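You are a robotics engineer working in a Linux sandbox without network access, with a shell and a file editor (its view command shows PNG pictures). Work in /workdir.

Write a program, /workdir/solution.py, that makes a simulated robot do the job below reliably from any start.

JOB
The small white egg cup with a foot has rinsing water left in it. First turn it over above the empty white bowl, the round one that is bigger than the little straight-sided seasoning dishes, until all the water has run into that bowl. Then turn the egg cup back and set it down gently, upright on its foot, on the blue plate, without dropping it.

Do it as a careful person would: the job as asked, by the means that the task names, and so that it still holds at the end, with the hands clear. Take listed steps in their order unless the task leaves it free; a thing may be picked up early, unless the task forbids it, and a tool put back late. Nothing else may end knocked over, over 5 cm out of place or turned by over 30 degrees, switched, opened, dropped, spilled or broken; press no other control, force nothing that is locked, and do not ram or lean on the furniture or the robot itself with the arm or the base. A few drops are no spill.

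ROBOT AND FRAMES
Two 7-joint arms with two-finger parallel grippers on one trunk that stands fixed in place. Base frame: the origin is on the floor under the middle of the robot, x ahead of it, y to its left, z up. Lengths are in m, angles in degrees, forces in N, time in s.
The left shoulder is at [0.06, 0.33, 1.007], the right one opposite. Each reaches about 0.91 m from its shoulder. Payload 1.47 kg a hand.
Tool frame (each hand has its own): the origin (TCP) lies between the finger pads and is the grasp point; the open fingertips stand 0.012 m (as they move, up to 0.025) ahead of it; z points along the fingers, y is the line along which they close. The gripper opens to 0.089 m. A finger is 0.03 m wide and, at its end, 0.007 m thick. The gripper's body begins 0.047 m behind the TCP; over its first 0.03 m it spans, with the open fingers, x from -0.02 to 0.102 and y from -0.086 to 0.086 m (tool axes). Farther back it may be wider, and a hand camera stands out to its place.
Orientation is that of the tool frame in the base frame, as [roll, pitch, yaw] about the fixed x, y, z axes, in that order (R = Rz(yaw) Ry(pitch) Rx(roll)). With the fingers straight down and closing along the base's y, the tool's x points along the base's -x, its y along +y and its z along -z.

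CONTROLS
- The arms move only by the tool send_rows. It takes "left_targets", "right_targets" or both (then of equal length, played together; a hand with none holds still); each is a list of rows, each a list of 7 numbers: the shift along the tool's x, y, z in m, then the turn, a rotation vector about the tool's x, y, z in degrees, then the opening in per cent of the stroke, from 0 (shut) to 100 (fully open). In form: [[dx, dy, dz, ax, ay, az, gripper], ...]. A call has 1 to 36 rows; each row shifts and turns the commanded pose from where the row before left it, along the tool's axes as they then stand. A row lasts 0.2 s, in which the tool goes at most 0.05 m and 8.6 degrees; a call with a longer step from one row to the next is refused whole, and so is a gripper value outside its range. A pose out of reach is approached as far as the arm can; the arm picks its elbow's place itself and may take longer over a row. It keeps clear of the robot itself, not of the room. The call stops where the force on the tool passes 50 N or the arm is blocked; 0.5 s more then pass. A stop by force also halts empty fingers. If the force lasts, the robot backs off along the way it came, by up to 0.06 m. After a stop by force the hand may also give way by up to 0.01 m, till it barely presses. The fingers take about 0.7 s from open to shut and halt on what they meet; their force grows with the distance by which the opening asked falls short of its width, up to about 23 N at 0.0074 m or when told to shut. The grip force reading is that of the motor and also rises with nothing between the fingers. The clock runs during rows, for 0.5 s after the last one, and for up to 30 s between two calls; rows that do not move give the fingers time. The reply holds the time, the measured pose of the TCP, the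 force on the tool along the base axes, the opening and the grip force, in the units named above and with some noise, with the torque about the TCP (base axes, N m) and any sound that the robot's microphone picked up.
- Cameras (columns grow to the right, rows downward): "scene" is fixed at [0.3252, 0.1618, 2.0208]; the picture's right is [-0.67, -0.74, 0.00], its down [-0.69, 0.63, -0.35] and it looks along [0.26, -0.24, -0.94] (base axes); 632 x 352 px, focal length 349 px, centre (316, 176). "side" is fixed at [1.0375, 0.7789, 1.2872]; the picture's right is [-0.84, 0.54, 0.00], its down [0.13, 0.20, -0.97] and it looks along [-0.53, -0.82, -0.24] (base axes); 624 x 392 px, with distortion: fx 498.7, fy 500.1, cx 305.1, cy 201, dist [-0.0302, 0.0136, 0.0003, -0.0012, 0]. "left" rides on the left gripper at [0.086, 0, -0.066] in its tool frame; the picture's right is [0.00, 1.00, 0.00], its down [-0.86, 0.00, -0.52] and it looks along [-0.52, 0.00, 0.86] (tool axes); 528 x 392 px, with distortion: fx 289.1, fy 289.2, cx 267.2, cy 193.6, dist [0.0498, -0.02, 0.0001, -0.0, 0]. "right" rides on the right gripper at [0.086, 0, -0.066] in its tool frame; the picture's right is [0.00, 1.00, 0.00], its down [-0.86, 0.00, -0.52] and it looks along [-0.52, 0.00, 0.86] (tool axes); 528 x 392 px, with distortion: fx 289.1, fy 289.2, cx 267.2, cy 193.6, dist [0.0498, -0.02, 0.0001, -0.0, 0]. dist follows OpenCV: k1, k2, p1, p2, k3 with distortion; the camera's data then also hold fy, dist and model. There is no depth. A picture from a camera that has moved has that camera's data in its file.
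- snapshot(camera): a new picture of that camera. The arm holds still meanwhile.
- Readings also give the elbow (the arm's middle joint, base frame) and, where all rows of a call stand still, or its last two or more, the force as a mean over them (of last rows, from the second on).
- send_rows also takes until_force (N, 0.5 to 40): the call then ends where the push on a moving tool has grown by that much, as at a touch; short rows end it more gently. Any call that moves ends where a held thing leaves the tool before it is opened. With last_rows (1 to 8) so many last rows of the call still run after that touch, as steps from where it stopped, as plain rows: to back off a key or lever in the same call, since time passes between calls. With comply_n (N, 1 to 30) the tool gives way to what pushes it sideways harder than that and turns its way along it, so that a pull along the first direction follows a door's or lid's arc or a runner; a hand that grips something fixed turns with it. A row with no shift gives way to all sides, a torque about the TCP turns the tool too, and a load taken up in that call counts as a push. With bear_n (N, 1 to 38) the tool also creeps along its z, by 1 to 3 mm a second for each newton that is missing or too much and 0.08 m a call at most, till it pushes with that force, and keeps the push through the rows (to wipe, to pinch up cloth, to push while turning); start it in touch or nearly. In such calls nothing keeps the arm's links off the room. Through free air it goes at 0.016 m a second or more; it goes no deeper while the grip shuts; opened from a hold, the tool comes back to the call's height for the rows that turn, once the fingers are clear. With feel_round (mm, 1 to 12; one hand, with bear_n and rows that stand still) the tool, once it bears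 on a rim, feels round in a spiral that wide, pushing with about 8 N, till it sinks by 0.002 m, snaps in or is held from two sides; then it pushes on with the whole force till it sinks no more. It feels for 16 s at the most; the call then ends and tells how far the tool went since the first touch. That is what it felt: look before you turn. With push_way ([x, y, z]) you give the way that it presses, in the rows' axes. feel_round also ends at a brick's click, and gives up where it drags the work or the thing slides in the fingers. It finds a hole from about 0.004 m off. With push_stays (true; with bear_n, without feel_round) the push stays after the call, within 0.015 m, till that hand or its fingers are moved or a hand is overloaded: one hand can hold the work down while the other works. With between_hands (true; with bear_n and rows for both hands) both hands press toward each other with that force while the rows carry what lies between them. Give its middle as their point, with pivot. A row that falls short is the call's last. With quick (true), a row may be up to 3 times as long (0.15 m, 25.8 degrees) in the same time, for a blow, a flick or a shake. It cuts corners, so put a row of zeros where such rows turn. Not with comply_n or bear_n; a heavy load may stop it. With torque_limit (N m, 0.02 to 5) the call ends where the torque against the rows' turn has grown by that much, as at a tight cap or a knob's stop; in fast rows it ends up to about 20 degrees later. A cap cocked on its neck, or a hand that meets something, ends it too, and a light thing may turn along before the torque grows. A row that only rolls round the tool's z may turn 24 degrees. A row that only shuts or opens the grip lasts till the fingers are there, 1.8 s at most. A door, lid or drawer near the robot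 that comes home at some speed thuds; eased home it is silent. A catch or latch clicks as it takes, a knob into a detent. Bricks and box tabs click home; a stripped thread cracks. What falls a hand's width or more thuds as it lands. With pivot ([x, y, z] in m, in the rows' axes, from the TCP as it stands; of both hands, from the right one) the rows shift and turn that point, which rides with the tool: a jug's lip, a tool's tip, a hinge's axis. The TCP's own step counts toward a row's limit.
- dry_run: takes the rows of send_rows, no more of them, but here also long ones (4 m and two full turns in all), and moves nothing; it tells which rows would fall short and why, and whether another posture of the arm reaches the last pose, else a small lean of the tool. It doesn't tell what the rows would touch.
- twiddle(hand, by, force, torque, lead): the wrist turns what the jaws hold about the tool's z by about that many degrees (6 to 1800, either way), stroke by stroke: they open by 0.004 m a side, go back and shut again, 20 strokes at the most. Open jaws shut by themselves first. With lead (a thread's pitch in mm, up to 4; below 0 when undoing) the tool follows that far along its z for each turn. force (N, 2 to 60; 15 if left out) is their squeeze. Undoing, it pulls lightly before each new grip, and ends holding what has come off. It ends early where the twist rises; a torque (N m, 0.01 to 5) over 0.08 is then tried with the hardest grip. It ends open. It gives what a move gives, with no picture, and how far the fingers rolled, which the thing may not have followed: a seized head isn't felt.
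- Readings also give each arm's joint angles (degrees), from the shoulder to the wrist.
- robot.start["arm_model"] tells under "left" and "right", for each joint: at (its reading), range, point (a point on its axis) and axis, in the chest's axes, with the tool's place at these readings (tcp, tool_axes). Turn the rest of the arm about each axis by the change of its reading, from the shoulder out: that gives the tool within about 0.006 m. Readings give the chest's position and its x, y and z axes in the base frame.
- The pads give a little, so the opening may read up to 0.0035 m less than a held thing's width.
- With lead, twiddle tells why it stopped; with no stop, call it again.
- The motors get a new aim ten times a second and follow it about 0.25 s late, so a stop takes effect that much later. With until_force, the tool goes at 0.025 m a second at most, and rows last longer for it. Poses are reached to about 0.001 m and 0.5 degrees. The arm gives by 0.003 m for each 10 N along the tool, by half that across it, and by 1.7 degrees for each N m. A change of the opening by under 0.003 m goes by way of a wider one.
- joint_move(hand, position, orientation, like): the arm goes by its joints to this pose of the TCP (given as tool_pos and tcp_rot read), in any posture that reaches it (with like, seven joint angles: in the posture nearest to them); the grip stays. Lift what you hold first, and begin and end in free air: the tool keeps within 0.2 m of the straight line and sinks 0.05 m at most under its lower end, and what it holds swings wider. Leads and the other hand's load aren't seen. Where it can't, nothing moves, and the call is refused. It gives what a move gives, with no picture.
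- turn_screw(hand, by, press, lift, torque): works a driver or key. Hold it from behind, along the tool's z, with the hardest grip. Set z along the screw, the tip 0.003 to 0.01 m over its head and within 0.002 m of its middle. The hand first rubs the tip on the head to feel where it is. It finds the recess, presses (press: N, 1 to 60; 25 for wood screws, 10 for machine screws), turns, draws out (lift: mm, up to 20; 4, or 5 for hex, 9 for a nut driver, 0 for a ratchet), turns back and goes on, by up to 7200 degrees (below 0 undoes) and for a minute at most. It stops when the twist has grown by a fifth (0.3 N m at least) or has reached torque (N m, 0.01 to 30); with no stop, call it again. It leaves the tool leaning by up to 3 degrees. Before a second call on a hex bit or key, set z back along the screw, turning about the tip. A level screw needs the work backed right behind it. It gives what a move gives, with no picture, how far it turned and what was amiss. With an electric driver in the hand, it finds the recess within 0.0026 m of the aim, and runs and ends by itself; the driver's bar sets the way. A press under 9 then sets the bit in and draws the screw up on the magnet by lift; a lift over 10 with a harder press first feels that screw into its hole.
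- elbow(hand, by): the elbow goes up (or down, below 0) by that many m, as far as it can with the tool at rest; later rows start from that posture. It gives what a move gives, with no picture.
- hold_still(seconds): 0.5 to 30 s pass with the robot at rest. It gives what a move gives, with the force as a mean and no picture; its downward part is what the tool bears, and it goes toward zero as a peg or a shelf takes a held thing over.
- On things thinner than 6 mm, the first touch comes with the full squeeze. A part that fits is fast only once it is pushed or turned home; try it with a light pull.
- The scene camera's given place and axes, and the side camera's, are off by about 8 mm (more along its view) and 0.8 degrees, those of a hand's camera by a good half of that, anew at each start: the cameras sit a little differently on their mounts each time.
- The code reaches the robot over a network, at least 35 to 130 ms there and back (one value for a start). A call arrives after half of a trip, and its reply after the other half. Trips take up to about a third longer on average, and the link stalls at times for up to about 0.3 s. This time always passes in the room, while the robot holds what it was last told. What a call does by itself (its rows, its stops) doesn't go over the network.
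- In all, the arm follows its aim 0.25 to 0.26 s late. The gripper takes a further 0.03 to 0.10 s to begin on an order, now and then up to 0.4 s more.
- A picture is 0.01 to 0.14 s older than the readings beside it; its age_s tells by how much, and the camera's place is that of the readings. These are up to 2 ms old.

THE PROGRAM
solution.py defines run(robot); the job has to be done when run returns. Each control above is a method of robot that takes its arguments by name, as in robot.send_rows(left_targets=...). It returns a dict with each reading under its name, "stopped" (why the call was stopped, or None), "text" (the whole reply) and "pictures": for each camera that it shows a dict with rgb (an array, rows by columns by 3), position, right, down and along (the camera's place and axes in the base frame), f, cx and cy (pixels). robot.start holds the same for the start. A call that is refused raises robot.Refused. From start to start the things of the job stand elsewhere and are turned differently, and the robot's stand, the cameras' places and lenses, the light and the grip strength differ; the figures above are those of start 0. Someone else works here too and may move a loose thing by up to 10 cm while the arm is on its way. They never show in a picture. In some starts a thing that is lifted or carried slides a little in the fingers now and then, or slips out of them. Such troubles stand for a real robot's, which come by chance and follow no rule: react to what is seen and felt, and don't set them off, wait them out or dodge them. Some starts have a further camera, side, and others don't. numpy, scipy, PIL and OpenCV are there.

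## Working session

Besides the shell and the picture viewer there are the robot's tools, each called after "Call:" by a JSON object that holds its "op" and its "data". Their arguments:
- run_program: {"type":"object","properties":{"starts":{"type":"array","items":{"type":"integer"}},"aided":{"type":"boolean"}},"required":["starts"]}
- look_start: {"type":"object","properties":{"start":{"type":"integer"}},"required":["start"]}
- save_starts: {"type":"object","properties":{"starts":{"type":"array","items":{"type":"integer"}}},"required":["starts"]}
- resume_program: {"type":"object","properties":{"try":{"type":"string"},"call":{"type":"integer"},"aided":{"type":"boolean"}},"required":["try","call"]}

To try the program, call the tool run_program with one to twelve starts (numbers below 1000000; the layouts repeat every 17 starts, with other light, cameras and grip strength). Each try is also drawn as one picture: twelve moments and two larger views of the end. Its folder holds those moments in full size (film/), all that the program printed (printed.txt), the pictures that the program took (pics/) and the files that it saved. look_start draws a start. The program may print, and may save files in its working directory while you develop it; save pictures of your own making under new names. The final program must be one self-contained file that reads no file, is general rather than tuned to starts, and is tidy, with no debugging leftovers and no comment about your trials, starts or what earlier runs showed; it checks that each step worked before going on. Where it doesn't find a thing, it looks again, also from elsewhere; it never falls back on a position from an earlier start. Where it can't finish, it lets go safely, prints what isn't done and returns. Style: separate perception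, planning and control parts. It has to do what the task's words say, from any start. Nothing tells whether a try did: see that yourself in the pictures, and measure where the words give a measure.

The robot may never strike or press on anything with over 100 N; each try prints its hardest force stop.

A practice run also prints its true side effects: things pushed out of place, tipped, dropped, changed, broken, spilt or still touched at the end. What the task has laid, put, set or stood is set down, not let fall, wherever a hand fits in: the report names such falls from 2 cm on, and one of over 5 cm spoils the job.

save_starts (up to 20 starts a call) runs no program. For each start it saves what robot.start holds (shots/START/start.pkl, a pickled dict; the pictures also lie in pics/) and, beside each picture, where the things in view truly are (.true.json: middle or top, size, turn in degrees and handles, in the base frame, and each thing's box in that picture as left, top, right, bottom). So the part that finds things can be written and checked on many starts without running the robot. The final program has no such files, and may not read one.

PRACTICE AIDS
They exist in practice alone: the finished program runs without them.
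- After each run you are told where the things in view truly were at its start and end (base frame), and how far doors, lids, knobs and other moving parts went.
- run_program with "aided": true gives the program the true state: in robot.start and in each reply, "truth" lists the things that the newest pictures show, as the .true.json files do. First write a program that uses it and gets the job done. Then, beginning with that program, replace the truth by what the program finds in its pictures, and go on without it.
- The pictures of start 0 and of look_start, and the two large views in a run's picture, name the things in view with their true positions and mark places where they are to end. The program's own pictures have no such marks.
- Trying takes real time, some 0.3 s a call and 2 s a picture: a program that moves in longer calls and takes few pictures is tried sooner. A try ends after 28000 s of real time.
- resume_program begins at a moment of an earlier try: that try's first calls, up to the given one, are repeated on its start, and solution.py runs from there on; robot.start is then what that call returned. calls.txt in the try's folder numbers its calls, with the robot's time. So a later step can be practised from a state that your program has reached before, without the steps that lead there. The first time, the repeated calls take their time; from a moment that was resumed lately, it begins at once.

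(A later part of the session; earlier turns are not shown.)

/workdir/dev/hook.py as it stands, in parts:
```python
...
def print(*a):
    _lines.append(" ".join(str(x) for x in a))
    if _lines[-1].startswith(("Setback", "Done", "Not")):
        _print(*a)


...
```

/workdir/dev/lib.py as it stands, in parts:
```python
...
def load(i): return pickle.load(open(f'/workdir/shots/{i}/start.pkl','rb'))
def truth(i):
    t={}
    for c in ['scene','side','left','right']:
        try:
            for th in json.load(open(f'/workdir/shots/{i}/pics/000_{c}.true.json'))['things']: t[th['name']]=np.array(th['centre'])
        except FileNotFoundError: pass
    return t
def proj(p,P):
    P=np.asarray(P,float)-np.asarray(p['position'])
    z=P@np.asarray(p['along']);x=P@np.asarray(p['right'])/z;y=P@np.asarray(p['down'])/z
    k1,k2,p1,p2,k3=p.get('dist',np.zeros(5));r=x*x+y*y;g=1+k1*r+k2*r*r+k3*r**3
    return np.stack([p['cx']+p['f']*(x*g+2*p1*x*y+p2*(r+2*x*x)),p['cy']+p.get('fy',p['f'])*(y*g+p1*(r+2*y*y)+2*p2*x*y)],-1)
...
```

Call:
{"op": "run_program", "data": {"starts": [7004,7005,7006,7007,7008,7009,7010,7011,7012]}}

```text
start 7004: the program ran to its end; ended at 72 s after 52 calls; force stops 0; side effects: none; picture: runs/029_start7004/film.png
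truly, at the start (base frame, m): egg cup middle [0.654, -0.078, 0.931], turned 21.0 degrees; dip bowl middle [0.692, -0.36, 0.927], turned 20.0 degrees; dinner plate middle [0.665, 0.244, 0.912], turned -167.0 degrees
truly, at the end (base frame, m): egg cup middle [0.666, 0.244, 0.937], turned 27.0 degrees; dip bowl middle [0.692, -0.36, 0.927], turned 20.0 degrees; dinner plate middle [0.665, 0.244, 0.912], turned -167.0 degrees; kitchen scale tare button middle [0.884, 0.31, 0.919], slid to -0.0 (shut 0.0, open 0.002); roasted tomato middle [0.94, 0.002, 0.925], turned -20.0 degrees
truly, parts that move: top drawer slides from 0 (shut) to 475 (open) mm: 0 at the start, 0 to 0 on the way, 0 at the end; second drawer slides from 0 (shut) to 475 (open) mm: 0 at the start, 0 to 0 on the way, 0 at the end; kitchen scale tare button slides from 0 (shut) to 2 (open) mm: -0 at the start, -0 to -0 on the way, -0 at the end
Done: the egg cup is emptied into the bowl and stands on the plate.

start 7005: the program ran to its end; ended at 70 s after 52 calls; force stops 0; side effects: none; picture: runs/029_start7005/film.png
truly, at the start (base frame, m): egg cup middle [0.635, -0.12, 0.931], turned 154.0 degrees; dip bowl middle [0.715, 0.025, 0.927], turned -171.0 degrees; dinner plate middle [0.72, 0.305, 0.912], turned 1.0 degrees
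truly, at the end (base frame, m): egg cup middle [0.719, 0.303, 0.937], turned 174.0 degrees; dip bowl middle [0.715, 0.025, 0.927], turned -171.0 degrees; dinner plate middle [0.72, 0.305, 0.912], turned 1.0 degrees; kitchen scale tare button middle [0.934, 0.36, 0.919], slid to -0.0 (shut 0.0, open 0.002)
truly, parts that move: top drawer slides from 0 (shut) to 475 (open) mm: 0 at the start, 0 to 0 on the way, 0 at the end; kitchen scale tare button slides from 0 (shut) to 2 (open) mm: -0 at the start, -0 to -0 on the way, -0 at the end
Done: the egg cup is emptied into the bowl and stands on the plate.

start 7006: the program ran to its end; ended at 66 s after 52 calls; force stops 0; side effects: none; picture: runs/029_start7006/film.png
truly, at the start (base frame, m): egg cup middle [0.681, -0.048, 0.931], turned 72.0 degrees; dip bowl middle [0.638, -0.204, 0.927], turned -123.0 degrees; dinner plate middle [0.661, 0.244, 0.912], turned 85.0 degrees
truly, at the end (base frame, m): egg cup middle [0.661, 0.243, 0.937], turned 109.0 degrees; dip bowl middle [0.638, -0.204, 0.927], turned -123.0 degrees; dinner plate middle [0.661, 0.244, 0.912], turned 85.0 degrees; kitchen scale tare button middle [0.884, 0.31, 0.919], slid to -0.0 (shut 0.0, open 0.002)
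truly, parts that move: kitchen scale tare button slides from 0 (shut) to 2 (open) mm: -0 at the start, -0 to -0 on the way, -0 at the end; top drawer slides from 0 (shut) to 475 (open) mm: 0 at the start, 0 to 0 on the way, 0 at the end
Done: the egg cup is emptied into the bowl and stands on the plate.

start 7007: the program ran to its end; ended at 66 s after 52 calls; force stops 0; side effects: none; picture: runs/029_start7007/film.png
truly, at the start (base frame, m): egg cup middle [0.588, -0.056, 0.931], turned -89.0 degrees; dip bowl middle [0.584, -0.243, 0.927], turned -94.0 degrees; dinner plate middle [0.601, 0.294, 0.912], turned -176.0 degrees
truly, at the end (base frame, m): egg cup middle [0.603, 0.294, 0.937], turned -83.0 degrees; dip bowl middle [0.584, -0.243, 0.927], turned -94.0 degrees; dinner plate middle [0.601, 0.294, 0.912], turned -176.0 degrees; kitchen scale tare button middle [0.834, 0.26, 0.919], slid to -0.0 (shut 0.0, open 0.002)
truly, parts that move: kitchen scale tare button slides from 0 (shut) to 2 (open) mm: -0 at the start, -0 to -0 on the way, -0 at the end; top drawer slides from 0 (shut) to 475 (open) mm: 0 at the start, 0 to 0 on the way, 0 at the end
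Done: the egg cup is emptied into the bowl and stands on the plate.

start 7008: the program ran to its end; ended at 70 s after 52 calls; force stops 0; side effects: none; picture: runs/029_start7008/film.png
truly, at the start (base frame, m): egg cup middle [0.73, -0.08, 0.931], turned 43.0 degrees; dip bowl middle [0.578, -0.205, 0.927], turned 169.0 degrees; dinner plate middle [0.609, 0.238, 0.912], turned 3.0 degrees
truly, at the end (base frame, m): egg cup middle [0.61, 0.238, 0.937], turned 98.0 degrees; dip bowl middle [0.578, -0.205, 0.927], turned 169.0 degrees; dinner plate middle [0.609, 0.238, 0.912], turned 3.0 degrees; kitchen scale tare button middle [0.834, 0.31, 0.919], slid to -0.0 (shut 0.0, open 0.002)
truly, parts that move: kitchen scale tare button slides from 0 (shut) to 2 (open) mm: -0 at the start, -0 to -0 on the way, -0 at the end; top drawer slides from 0 (shut) to 475 (open) mm: 0 at the start, 0 to 0 on the way, 0 at the end
Done: the egg cup is emptied into the bowl and stands on the plate.

start 7009: the program ran to its end; ended at 67 s after 52 calls; force stops 0; side effects: none; picture: runs/029_start7009/film.png
truly, at the start (base frame, m): egg cup middle [0.801, -0.038, 0.931], turned -119.0 degrees; dip bowl middle [0.646, -0.289, 0.927], turned -22.0 degrees; dinner plate middle [0.71, 0.16, 0.912], turned -90.0 degrees
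truly, at the end (base frame, m): egg cup middle [0.71, 0.16, 0.937], turned -103.0 degrees; dip bowl middle [0.646, -0.289, 0.927], turned -22.0 degrees; dinner plate middle [0.71, 0.16, 0.912], turned -90.0 degrees; kitchen scale tare button middle [0.884, 0.26, 0.919], slid to -0.0 (shut 0.0, open 0.002); roasted tomato middle [0.94, -0.048, 0.925], turned -20.0 degrees; spoon middle [0.94, 0.075, 0.909], turned -2.0 degrees; tongs middle [0.986, 0.185, 0.915], turned 2.0 degrees; roasted tomato middle [0.942, -0.112, 0.925], turned 35.0 degrees; side plate middle [0.96, -0.08, 0.91], turned -90.0 degrees
truly, parts that move: kitchen scale tare button slides from 0 (shut) to 2 (open) mm: -0 at the start, -0 to -0 on the way, -0 at the end; top drawer slides from 0 (shut) to 475 (open) mm: 0 at the start, 0 to 0 on the way, 0 at the end
Done: the egg cup is emptied into the bowl and stands on the plate.

start 7010: the program ran to its end; ended at 71 s after 52 calls; force stops 0; side effects: none; picture: runs/029_start7010/film.png
truly, at the start (base frame, m): egg cup middle [0.584, -0.214, 0.931], turned -103.0 degrees; dip bowl middle [0.729, -0.157, 0.927], turned 155.0 degrees; dinner plate middle [0.682, 0.304, 0.912], turned 82.0 degrees
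truly, at the end (base frame, m): egg cup middle [0.683, 0.304, 0.937], turned -26.0 degrees; dip bowl middle [0.729, -0.157, 0.927], turned 155.0 degrees; dinner plate middle [0.682, 0.304, 0.912], turned 82.0 degrees; kitchen scale tare button middle [0.884, 0.31, 0.919], slid to -0.0 (shut 0.0, open 0.002); tongs middle [0.986, 0.235, 0.915], turned 2.0 degrees; spoon middle [0.94, 0.125, 0.909], turned -2.0 degrees
truly, parts that move: top drawer slides from 0 (shut) to 475 (open) mm: 0 at the start, 0 to 0 on the way, 0 at the end; second drawer slides from 0 (shut) to 475 (open) mm: 0 at the start, 0 to 0 on the way, 0 at the end; kitchen scale tare button slides from 0 (shut) to 2 (open) mm: -0 at the start, -0 to -0 on the way, -0 at the end
Done: the egg cup is emptied into the bowl and stands on the plate.

start 7011: the program ran to its end; ended at 76 s after 52 calls; force stops 0; side effects: none; picture: runs/029_start7011/film.png
truly, at the start (base frame, m): egg cup middle [0.563, -0.144, 0.931], turned 98.0 degrees; dip bowl middle [0.646, -0.403, 0.927], turned 162.0 degrees; dinner plate middle [0.601, 0.16, 0.912], turned -92.0 degrees
truly, at the end (base frame, m): egg cup middle [0.6, 0.161, 0.937], turned 149.0 degrees; dip bowl middle [0.646, -0.403, 0.927], turned 162.0 degrees; dinner plate middle [0.601, 0.16, 0.912], turned -92.0 degrees; kitchen scale tare button middle [0.834, 0.31, 0.919], slid to -0.0 (shut 0.0, open 0.002)
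truly, parts that move: top drawer slides from 0 (shut) to 475 (open) mm: 0 at the start, 0 to 0 on the way, 0 at the end; second drawer slides from 0 (shut) to 475 (open) mm: 0 at the start, 0 to 0 on the way, 0 at the end; kitchen scale tare button slides from 0 (shut) to 2 (open) mm: -0 at the start, -0 to -0 on the way, -0 at the end; left cupboard door turns from 0 (shut) to 108 (open) degrees: 0 at the start, 0 to 0 on the way, 0 at the end
Done: the egg cup is emptied into the bowl and stands on the plate.

start 7012: the program ran to its end; ended at 69 s after 52 calls; force stops 0; side effects: none; picture: runs/029_start7012/film.png
truly, at the start (base frame, m): egg cup middle [0.601, -0.071, 0.931], turned 12.0 degrees; dip bowl middle [0.653, -0.212, 0.927], turned 44.0 degrees; dinner plate middle [0.656, 0.279, 0.912], turned 177.0 degrees
truly, at the end (base frame, m): egg cup middle [0.658, 0.279, 0.937], turned 61.0 degrees; dip bowl middle [0.653, -0.212, 0.927], turned 44.0 degrees; dinner plate middle [0.656, 0.279, 0.912], turned 177.0 degrees; kitchen scale tare button middle [0.884, 0.36, 0.919], slid to -0.0 (shut 0.0, open 0.002)
truly, parts that move: top drawer slides from 0 (shut) to 475 (open) mm: 0 at the start, 0 to 0 on the way, 0 at the end; kitchen scale tare button slides from 0 (shut) to 2 (open) mm: -0 at the start, -0 to -0 on the way, -0 at the end
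Done: the egg cup is emptied into the bowl and stands on the plate.
```

Call:
{"op": "run_program", "data": {"starts": [81013,81014,81015,81016,81017,81018,81019,81020,81021,81022,81023]}}

```text
start 81013: the program ran to its end; ended at 71 s after 52 calls; force stops 0; side effects: none; picture: runs/030_start81013/film.png
truly, at the start (base frame, m): egg cup middle [0.601, -0.071, 0.931], turned 12.0 degrees; dip bowl middle [0.653, -0.212, 0.927], turned 44.0 degrees; dinner plate middle [0.656, 0.279, 0.912], turned 177.0 degrees
truly, at the end (base frame, m): egg cup middle [0.658, 0.279, 0.937], turned 61.0 degrees; dip bowl middle [0.653, -0.212, 0.927], turned 44.0 degrees; dinner plate middle [0.656, 0.279, 0.912], turned 177.0 degrees; kitchen scale tare button middle [0.884, 0.36, 0.919], slid to -0.0 (shut 0.0, open 0.002)
truly, parts that move: top drawer slides from 0 (shut) to 475 (open) mm: 0 at the start, 0 to 0 on the way, 0 at the end; second drawer slides from 0 (shut) to 475 (open) mm: 0 at the start, 0 to 0 on the way, 0 at the end; kitchen scale tare button slides from 0 (shut) to 2 (open) mm: -0 at the start, -0 to -0 on the way, -0 at the end
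Done: the egg cup is emptied into the bowl and stands on the plate.

start 81014: the program ran to its end; ended at 76 s after 52 calls; force stops 0; side effects: none; picture: runs/030_start81014/film.png
truly, at the start (base frame, m): egg cup middle [0.588, 0.049, 0.931], turned 9.0 degrees; dip bowl middle [0.655, -0.293, 0.927], turned 169.0 degrees; dinner plate middle [0.71, 0.26, 0.912], turned -90.0 degrees
truly, at the end (base frame, m): egg cup middle [0.711, 0.261, 0.937], turned -15.0 degrees; dip bowl middle [0.655, -0.293, 0.927], turned 169.0 degrees; dinner plate middle [0.71, 0.26, 0.912], turned -90.0 degrees; kitchen scale tare button middle [0.884, 0.36, 0.919], slid to -0.0 (shut 0.0, open 0.002); roasted tomato middle [0.94, 0.052, 0.925], turned -20.0 degrees; spoon middle [0.94, 0.175, 0.909], turned -2.0 degrees; tongs middle [0.986, 0.285, 0.915], turned 2.0 degrees
truly, parts that move: kitchen scale tare button slides from 0 (shut) to 2 (open) mm: -0 at the start, -0 to -0 on the way, -0 at the end; top drawer slides from 0 (shut) to 475 (open) mm: 0 at the start, 0 to 0 on the way, 0 at the end; second drawer slides from 0 (shut) to 475 (open) mm: 0 at the start, 0 to 0 on the way, 0 at the end
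Done: the egg cup is emptied into the bowl and stands on the plate.

start 81015: the program ran to its end; ended at 68 s after 52 calls; force stops 0; side effects: none; picture: runs/030_start81015/film.png
truly, at the start (base frame, m): egg cup middle [0.663, -0.184, 0.931], turned 92.0 degrees; dip bowl middle [0.745, -0.456, 0.927], turned -105.0 degrees; dinner plate middle [0.738, 0.067, 0.912], turned 86.0 degrees
truly, at the end (base frame, m): egg cup middle [0.737, 0.068, 0.937], turned 109.0 degrees; dip bowl middle [0.745, -0.456, 0.927], turned -105.0 degrees; dinner plate middle [0.738, 0.067, 0.912], turned 86.0 degrees; roasted tomato middle [0.99, -0.048, 0.925], turned -20.0 degrees; roasted tomato middle [0.992, -0.112, 0.925], turned 35.0 degrees; side plate middle [1.01, -0.08, 0.91], turned -90.0 degrees; spoon middle [0.99, 0.075, 0.909], turned -2.0 degrees; kitchen scale tare button middle [0.934, 0.26, 0.919], slid to -0.0 (shut 0.0, open 0.002); roasted tomato middle [1.045, -0.08, 0.926], turned -160.0 degrees
truly, parts that move: top drawer slides from 0 (shut) to 475 (open) mm: 0 at the start, 0 to 0 on the way, 0 at the end; second drawer slides from 0 (shut) to 475 (open) mm: 0 at the start, 0 to 0 on the way, 0 at the end; kitchen scale tare button slides from 0 (shut) to 2 (open) mm: -0 at the start, -0 to -0 on the way, -0 at the end
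Done: the egg cup is emptied into the bowl and stands on the plate.

start 81016: the program ran to its end; ended at 70 s after 53 calls; force stops 0; side effects: none; picture: runs/030_start81016/film.png
truly, at the start (base frame, m): egg cup middle [0.659, -0.055, 0.931], turned -144.0 degrees; dip bowl middle [0.67, -0.436, 0.927], turned 30.0 degrees; dinner plate middle [0.664, 0.228, 0.912], turned 101.0 degrees
truly, at the end (base frame, m): egg cup middle [0.664, 0.23, 0.937], turned -140.0 degrees; dip bowl middle [0.67, -0.436, 0.927], turned 30.0 degrees; dinner plate middle [0.664, 0.228, 0.912], turned 101.0 degrees; kitchen scale tare button middle [0.884, 0.26, 0.919], slid to -0.0 (shut 0.0, open 0.002)
truly, parts that move: kitchen scale tare button slides from 0 (shut) to 2 (open) mm: -0 at the start, -0 to -0 on the way, -0 at the end; top drawer slides from 0 (shut) to 475 (open) mm: 0 at the start, 0 to 0 on the way, 0 at the end; second drawer slides from 0 (shut) to 475 (open) mm: 0 at the start, 0 to 0 on the way, 0 at the end
Done: the egg cup is emptied into the bowl and stands on the plate.

start 81017: the program ran to its end; ended at 69 s after 52 calls; force stops 0; side effects: none; picture: runs/030_start81017/film.png
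truly, at the start (base frame, m): egg cup middle [0.63, -0.065, 0.931], turned 111.0 degrees; dip bowl middle [0.724, -0.379, 0.927], turned 37.0 degrees; dinner plate middle [0.672, 0.142, 0.912], turned 101.0 degrees
truly, at the end (base frame, m): egg cup middle [0.672, 0.143, 0.937], turned 94.0 degrees; dip bowl middle [0.724, -0.379, 0.927], turned 37.0 degrees; dinner plate middle [0.672, 0.142, 0.912], turned 101.0 degrees; kitchen scale tare button middle [0.884, 0.26, 0.919], slid to -0.0 (shut 0.0, open 0.002)
truly, parts that move: kitchen scale tare button slides from 0 (shut) to 2 (open) mm: -0 at the start, -0 to -0 on the way, -0 at the end
Done: the egg cup is emptied into the bowl and stands on the plate.

start 81018: the program ran to its end; ended at 67 s after 52 calls; force stops 0; side effects: none; picture: runs/030_start81018/film.png
truly, at the start (base frame, m): egg cup middle [0.721, -0.056, 0.931], turned -33.0 degrees; dip bowl middle [0.709, -0.228, 0.927], turned 83.0 degrees; dinner plate middle [0.655, 0.323, 0.912], turned 3.0 degrees
truly, at the end (base frame, m): egg cup middle [0.656, 0.324, 0.937], turned -24.0 degrees; dip bowl middle [0.709, -0.228, 0.927], turned 83.0 degrees; dinner plate middle [0.655, 0.323, 0.912], turned 3.0 degrees; kitchen scale tare button middle [0.884, 0.31, 0.919], slid to -0.0 (shut 0.0, open 0.002)
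truly, parts that move: top drawer slides from 0 (shut) to 475 (open) mm: 0 at the start, 0 to 0 on the way, 0 at the end; kitchen scale tare button slides from 0 (shut) to 2 (open) mm: -0 at the start, -0 to -0 on the way, -0 at the end; second drawer slides from 0 (shut) to 475 (open) mm: 0 at the start, 0 to 0 on the way, 0 at the end
Done: the egg cup is emptied into the bowl and stands on the plate.

start 81019: the program ran to its end; ended at 74 s after 52 calls; force stops 0; side effects: none; picture: runs/030_start81019/film.png
truly, at the start (base frame, m): egg cup middle [0.75, -0.012, 0.931], turned 169.0 degrees; dip bowl middle [0.67, -0.369, 0.927], turned -130.0 degrees; dinner plate middle [0.667, 0.244, 0.912], turned 4.0 degrees
truly, at the end (base frame, m): egg cup middle [0.667, 0.245, 0.937], turned -174.0 degrees; dip bowl middle [0.67, -0.369, 0.927], turned -130.0 degrees; dinner plate middle [0.667, 0.244, 0.912], turned 4.0 degrees; kitchen scale tare button middle [0.884, 0.31, 0.919], slid to -0.0 (shut 0.0, open 0.002); roasted tomato middle [0.94, 0.002, 0.925], turned -20.0 degrees
truly, parts that move: kitchen scale tare button slides from 0 (shut) to 2 (open) mm: -0 at the start, -0 to -0 on the way, -0 at the end; top drawer slides from 0 (shut) to 475 (open) mm: 0 at the start, 0 to 0 on the way, 0 at the end; second drawer slides from 0 (shut) to 475 (open) mm: 0 at the start, 0 to 0 on the way, 0 at the end
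Done: the egg cup is emptied into the bowl and stands on the plate.

start 81020: the program ran to its end; ended at 115 s after 100 calls; force stops 0; side effects: none; picture: runs/030_start81020/film.png
truly, at the start (base frame, m): egg cup middle [0.819, -0.182, 0.931], turned 162.0 degrees; dip bowl middle [0.759, -0.347, 0.927], turned -143.0 degrees; dinner plate middle [0.744, 0.337, 0.912], turned -178.0 degrees
truly, at the end (base frame, m): egg cup middle [0.742, 0.336, 0.937], turned -156.0 degrees; dip bowl middle [0.759, -0.347, 0.927], turned -143.0 degrees; dinner plate middle [0.744, 0.337, 0.912], turned -178.0 degrees; kitchen scale tare button middle [0.934, 0.31, 0.919], slid to -0.0 (shut 0.0, open 0.002)
truly, parts that move: top drawer slides from 0 (shut) to 475 (open) mm: 0 at the start, 0 to 0 on the way, 0 at the end; second drawer slides from 0 (shut) to 475 (open) mm: 0 at the start, 0 to 0 on the way, 0 at the end; kitchen scale tare button slides from 0 (shut) to 2 (open) mm: -0 at the start, -0 to -0 on the way, -0 at the end
Setback: the egg cup isn't where it was.
Done: the egg cup is emptied into the bowl and stands on the plate.

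start 81021: the program ran to its end; ended at 70 s after 52 calls; force stops 0; side effects: none; picture: runs/030_start81021/film.png
truly, at the start (base frame, m): egg cup middle [0.717, -0.087, 0.931], turned 131.0 degrees; dip bowl middle [0.73, -0.416, 0.927], turned -40.0 degrees; dinner plate middle [0.76, 0.21, 0.912], turned -90.0 degrees
truly, at the end (base frame, m): egg cup middle [0.76, 0.209, 0.937], turned 133.0 degrees; dip bowl middle [0.73, -0.416, 0.927], turned -40.0 degrees; dinner plate middle [0.76, 0.21, 0.912], turned -90.0 degrees; kitchen scale tare button middle [0.934, 0.31, 0.919], slid to -0.0 (shut 0.0, open 0.002); roasted tomato middle [0.99, 0.002, 0.925], turned -20.0 degrees; spoon middle [0.99, 0.125, 0.909], turned -2.0 degrees; tongs middle [1.036, 0.235, 0.915], turned 2.0 degrees; roasted tomato middle [0.992, -0.062, 0.925], turned 35.0 degrees; side plate middle [1.01, -0.03, 0.91], turned -90.0 degrees
truly, parts that move: top drawer slides from 0 (shut) to 475 (open) mm: 0 at the start, 0 to 0 on the way, 0 at the end; second drawer slides from 0 (shut) to 475 (open) mm: 0 at the start, 0 to 0 on the way, 0 at the end; kitchen scale tare button slides from 0 (shut) to 2 (open) mm: -0 at the start, -0 to -0 on the way, -0 at the end
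Done: the egg cup is emptied into the bowl and stands on the plate.

start 81022: the program ran to its end; ended at 71 s after 52 calls; force stops 0; side effects: none; picture: runs/030_start81022/film.png
truly, at the start (base frame, m): egg cup middle [0.654, -0.078, 0.931], turned 21.0 degrees; dip bowl middle [0.692, -0.36, 0.927], turned 20.0 degrees; dinner plate middle [0.665, 0.244, 0.912], turned -167.0 degrees
truly, at the end (base frame, m): egg cup middle [0.665, 0.244, 0.937], turned 27.0 degrees; dip bowl middle [0.692, -0.36, 0.927], turned 20.0 degrees; dinner plate middle [0.665, 0.244, 0.912], turned -167.0 degrees; kitchen scale tare button middle [0.884, 0.31, 0.919], slid to -0.0 (shut 0.0, open 0.002)
truly, parts that move: top drawer slides from 0 (shut) to 475 (open) mm: 0 at the start, 0 to 0 on the way, 0 at the end; second drawer slides from 0 (shut) to 475 (open) mm: 0 at the start, 0 to 0 on the way, 0 at the end; kitchen scale tare button slides from 0 (shut) to 2 (open) mm: -0 at the start, -0 to -0 on the way, -0 at the end
Done: the egg cup is emptied into the bowl and stands on the plate.

start 81023: the program ran to its end; ended at 67 s after 52 calls; force stops 0; side effects: none; picture: runs/030_start81023/film.png
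truly, at the start (base frame, m): egg cup middle [0.635, -0.12, 0.931], turned 154.0 degrees; dip bowl middle [0.715, 0.025, 0.927], turned -171.0 degrees; dinner plate middle [0.72, 0.305, 0.912], turned 1.0 degrees
truly, at the end (base frame, m): egg cup middle [0.721, 0.305, 0.937], turned 175.0 degrees; dip bowl middle [0.715, 0.025, 0.927], turned -171.0 degrees; dinner plate middle [0.72, 0.305, 0.912], turned 1.0 degrees; kitchen scale tare button middle [0.934, 0.36, 0.919], slid to -0.0 (shut 0.0, open 0.002)
truly, parts that move: top drawer slides from 0 (shut) to 475 (open) mm: 0 at the start, 0 to 0 on the way, 0 at the end; kitchen scale tare button slides from 0 (shut) to 2 (open) mm: -0 at the start, -0 to -0 on the way, -0 at the end
Done: the egg cup is emptied into the bowl and stands on the plate.
```

```bash
cd /workdir && ls runs/030_start81016 runs/030_start81016/film && ls runs/030_start81016/pics | tr '\n' ' ' && cat runs/030_start81016/pics/$(ls runs/030_start81016/pics | grep json | tail -1) | head -c 600; echo; sed -n 36,53p runs/030_start81016/calls.txt
```

```text
runs/030_start81016:
calls.txt
film
film.png
pics
printed.txt
solution.py

runs/030_start81016/film:
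00_0s.png
01_7s.png
02_13s.png
03_14s.png
04_21s.png
05_29s.png
06_38s.png
07_48s.png
08_58s.png
09_59s.png
10_69s.png
11_70s.png
000_left.json 000_left.png 000_right.json 000_right.png 000_scene.json 000_scene.png 000_side.json 000_side.png 004_right.json 004_right.png 005_right.json 005_right.png 006_scene.json 006_scene.png 007_side.json 007_side.png 009_right.json 009_right.png 010_scene.json 010_scene.png 011_side.json 011_side.png 013_right.json 013_right.png 014_scene.json 014_scene.png 015_side.json 015_side.png 017_right.json 017_right.png 019_right.json 019_right.png 022_right.json 022_right.png 023_right.json 023_right.png 024_scene.json 024_scene.png 025_side.json 025_side.png 028_right.json 028_right.png 030_right.json 030_right.png 031_right.json 031_right.png 032_scene.json 032_scene.png 033_side.json 033_side.png 041_right.json 041_right.png 042_right.json 042_right.png 043_scene.json 043_scene.png 044_side.json 044_side.png 048_right.json 048_right.png 049_right.json 049_right.png 050_scene.json 050_scene.png 051_side.json 051_side.png 058_right.json 058_right.png 059_scene.json 059_scene.png 060_side.json 060_side.png {"position": [1.2539, 0.5576, 1.3726], "right": [-0.6423, 0.7664, 0.0], "down": [0.2373, 0.1989, -0.9509], "along": [-0.7288, -0.6108, -0.3096], "f": 507.1, "cx": 305.1, "cy": 201.0, "fy": 508.6, "dist": [-0.0302, 0.0136, 0.0003, -0.0012, 0], "model": "radial", "age_s": 0.042}
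36 49.7 s snapshot
37 49.9 s snapshot
38 50.0 s snapshot
39 50.0 s snapshot
40 58.2 s send_rows
41 59.0 s send_rows
42 59.0 s snapshot
43 59.3 s snapshot
44 59.4 s snapshot
45 59.4 s snapshot
46 61.0 s send_rows
47 64.1 s send_rows
48 65.3 s send_rows
49 67.4 s send_rows
50 69.4 s send_rows
51 69.4 s snapshot
52 69.5 s snapshot
53 69.5 s snapshot
```

```bash
cd /workdir/dev && cat > t_verify.py <<'E'
import sys,glob,json,cv2,numpy as np,lib,re
def pic(f): return cv2.imread(f),json.load(open(f[:-3]+'json'))
def crop(f,P,r,n=125):
    im,p=pic(f);c=lib.proj(p,P);d=(np.array(P)-p['position'])@p['along'];s=n/2/(r*p['f']/d)
    return cv2.warpAffine(im,np.array([[s,0,n/2-s*c[0]],[0,s,n/2-s*c[1]]]),(n,n),flags=cv2.INTER_CUBIC)
def tool_point(f):
    p=pic(f)[1];a,d=np.array(p['along']),np.array(p['down']);x=-.52*a-.86*d;z=.86*a-.52*d
    return np.array(p['position'])+(.011-.086)*x+(-.0065+.066)*z
rows=[]
for r in sys.argv[2:]:
    n=int(r.split('start')[-1]);T=lib.truth(n%17);B=T['dip bowl']+[0,0,.005];Pl=T['dinner plate']+[0,0,.025]
    g=lambda c:sorted(glob.glob(f'{r}/pics/*_{c}.png'))
    hand=[f for f in sorted(g('left')+g('right')) if '/000' not in f]
    pre=[f for f in g('scene')]
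    t=[crop(g('scene')[1],B,.1),crop(g('scene')[-1],B,.1),crop(hand[6],tool_point(hand[6]),.04),crop(hand[-2],tool_point(hand[-2]),.04),crop(g('side')[-1],Pl,.09)]
    cv2.putText(t[0],str(n),(2,14),0,.5,(0,0,255),2);rows.append(np.hstack(t+[np.zeros((125,6,3),np.uint8)]))
if len(rows)%2: rows.append(rows[0]*0)
cv2.imwrite(sys.argv[1],np.vstack([np.hstack(rows[k:k+2]) for k in range(0,len(rows),2)]))
E
python3 t_verify.py ../view/ver.png ../runs/029* ../runs/030*
```

```text
(no output)
```

View /workdir/view/ver.png

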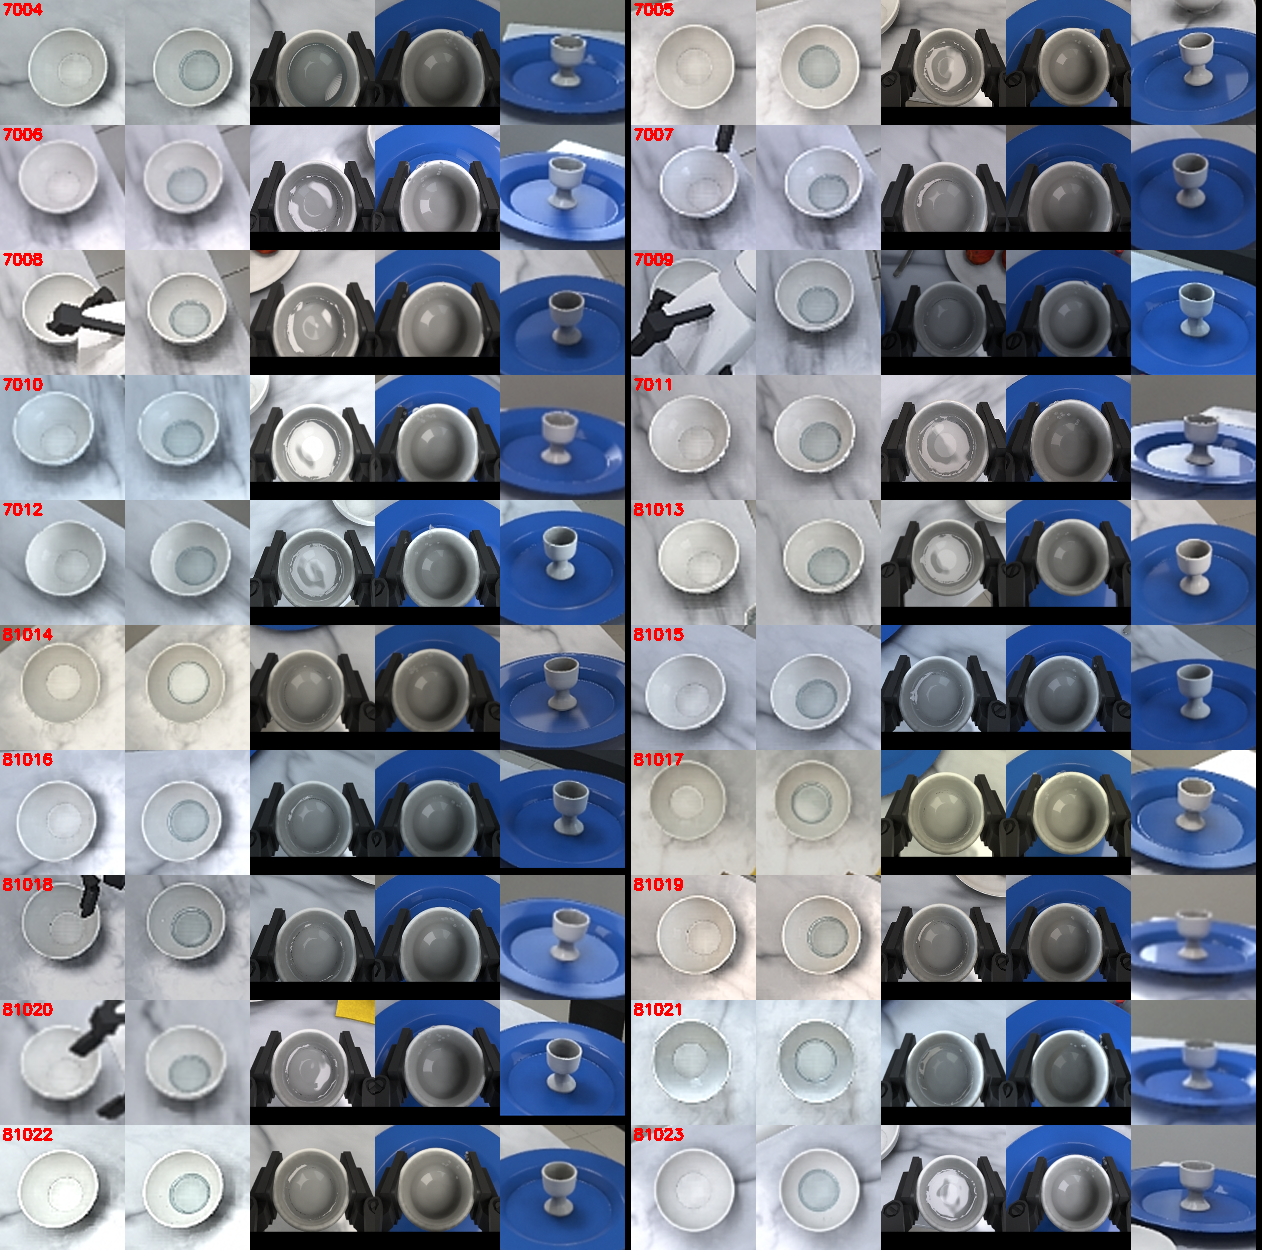

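```bash
cd /workdir/dev && python3 - <<'E'
import glob,json,cv2,numpy as np,lib
r='../runs/030_start81020';fs=sorted(glob.glob(r+'/pics/*_scene.png'));print([f[-13:-10] for f in fs]);out=[]
for f in fs[6:12]:
    im=cv2.imread(f);p=json.load(open(f[:-3]+'json'));c=lib.proj(p,[.76,.02,.93]);s=2
    t=cv2.warpAffine(im,np.array([[s,0,210-s*c[0]],[0,s,150-s*c[1]]]),(420,300),flags=cv2.INTER_CUBIC);cv2.putText(t,f[-13:-10],(4,18),0,.6,(0,0,255),2);out.append(t)
cv2.imwrite('../view/s.png',np.vstack([np.hstack(out[:3]),np.hstack(out[3:])]))
E
cd ..; md5sum solution.py runs/030_start81020/solution.py runs/029_start7004/solution.py
```

```text
['000', '006', '010', '014', '024', '032', '043', '056', '064', '068', '073', '078', '082', '086', '096', '102', '112']
f648cab27e83023e0af83014a2ba21bf  solution.py
f648cab27e83023e0af83014a2ba21bf  runs/030_start81020/solution.py
f648cab27e83023e0af83014a2ba21bf  runs/029_start7004/solution.py
```

View /workdir/view/s.png

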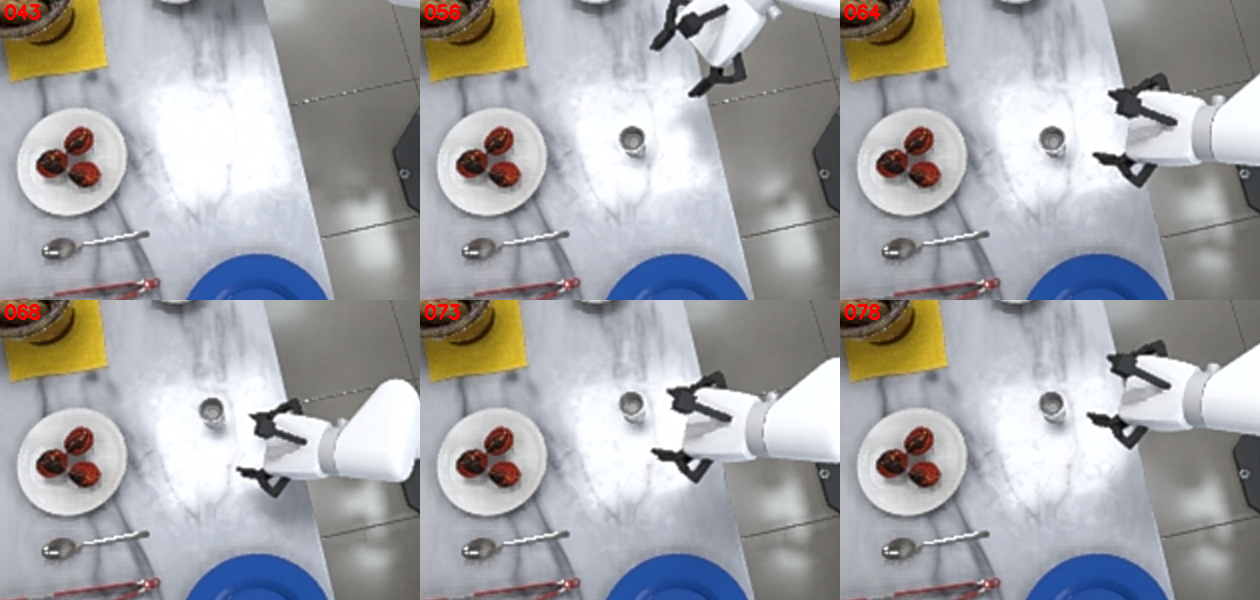

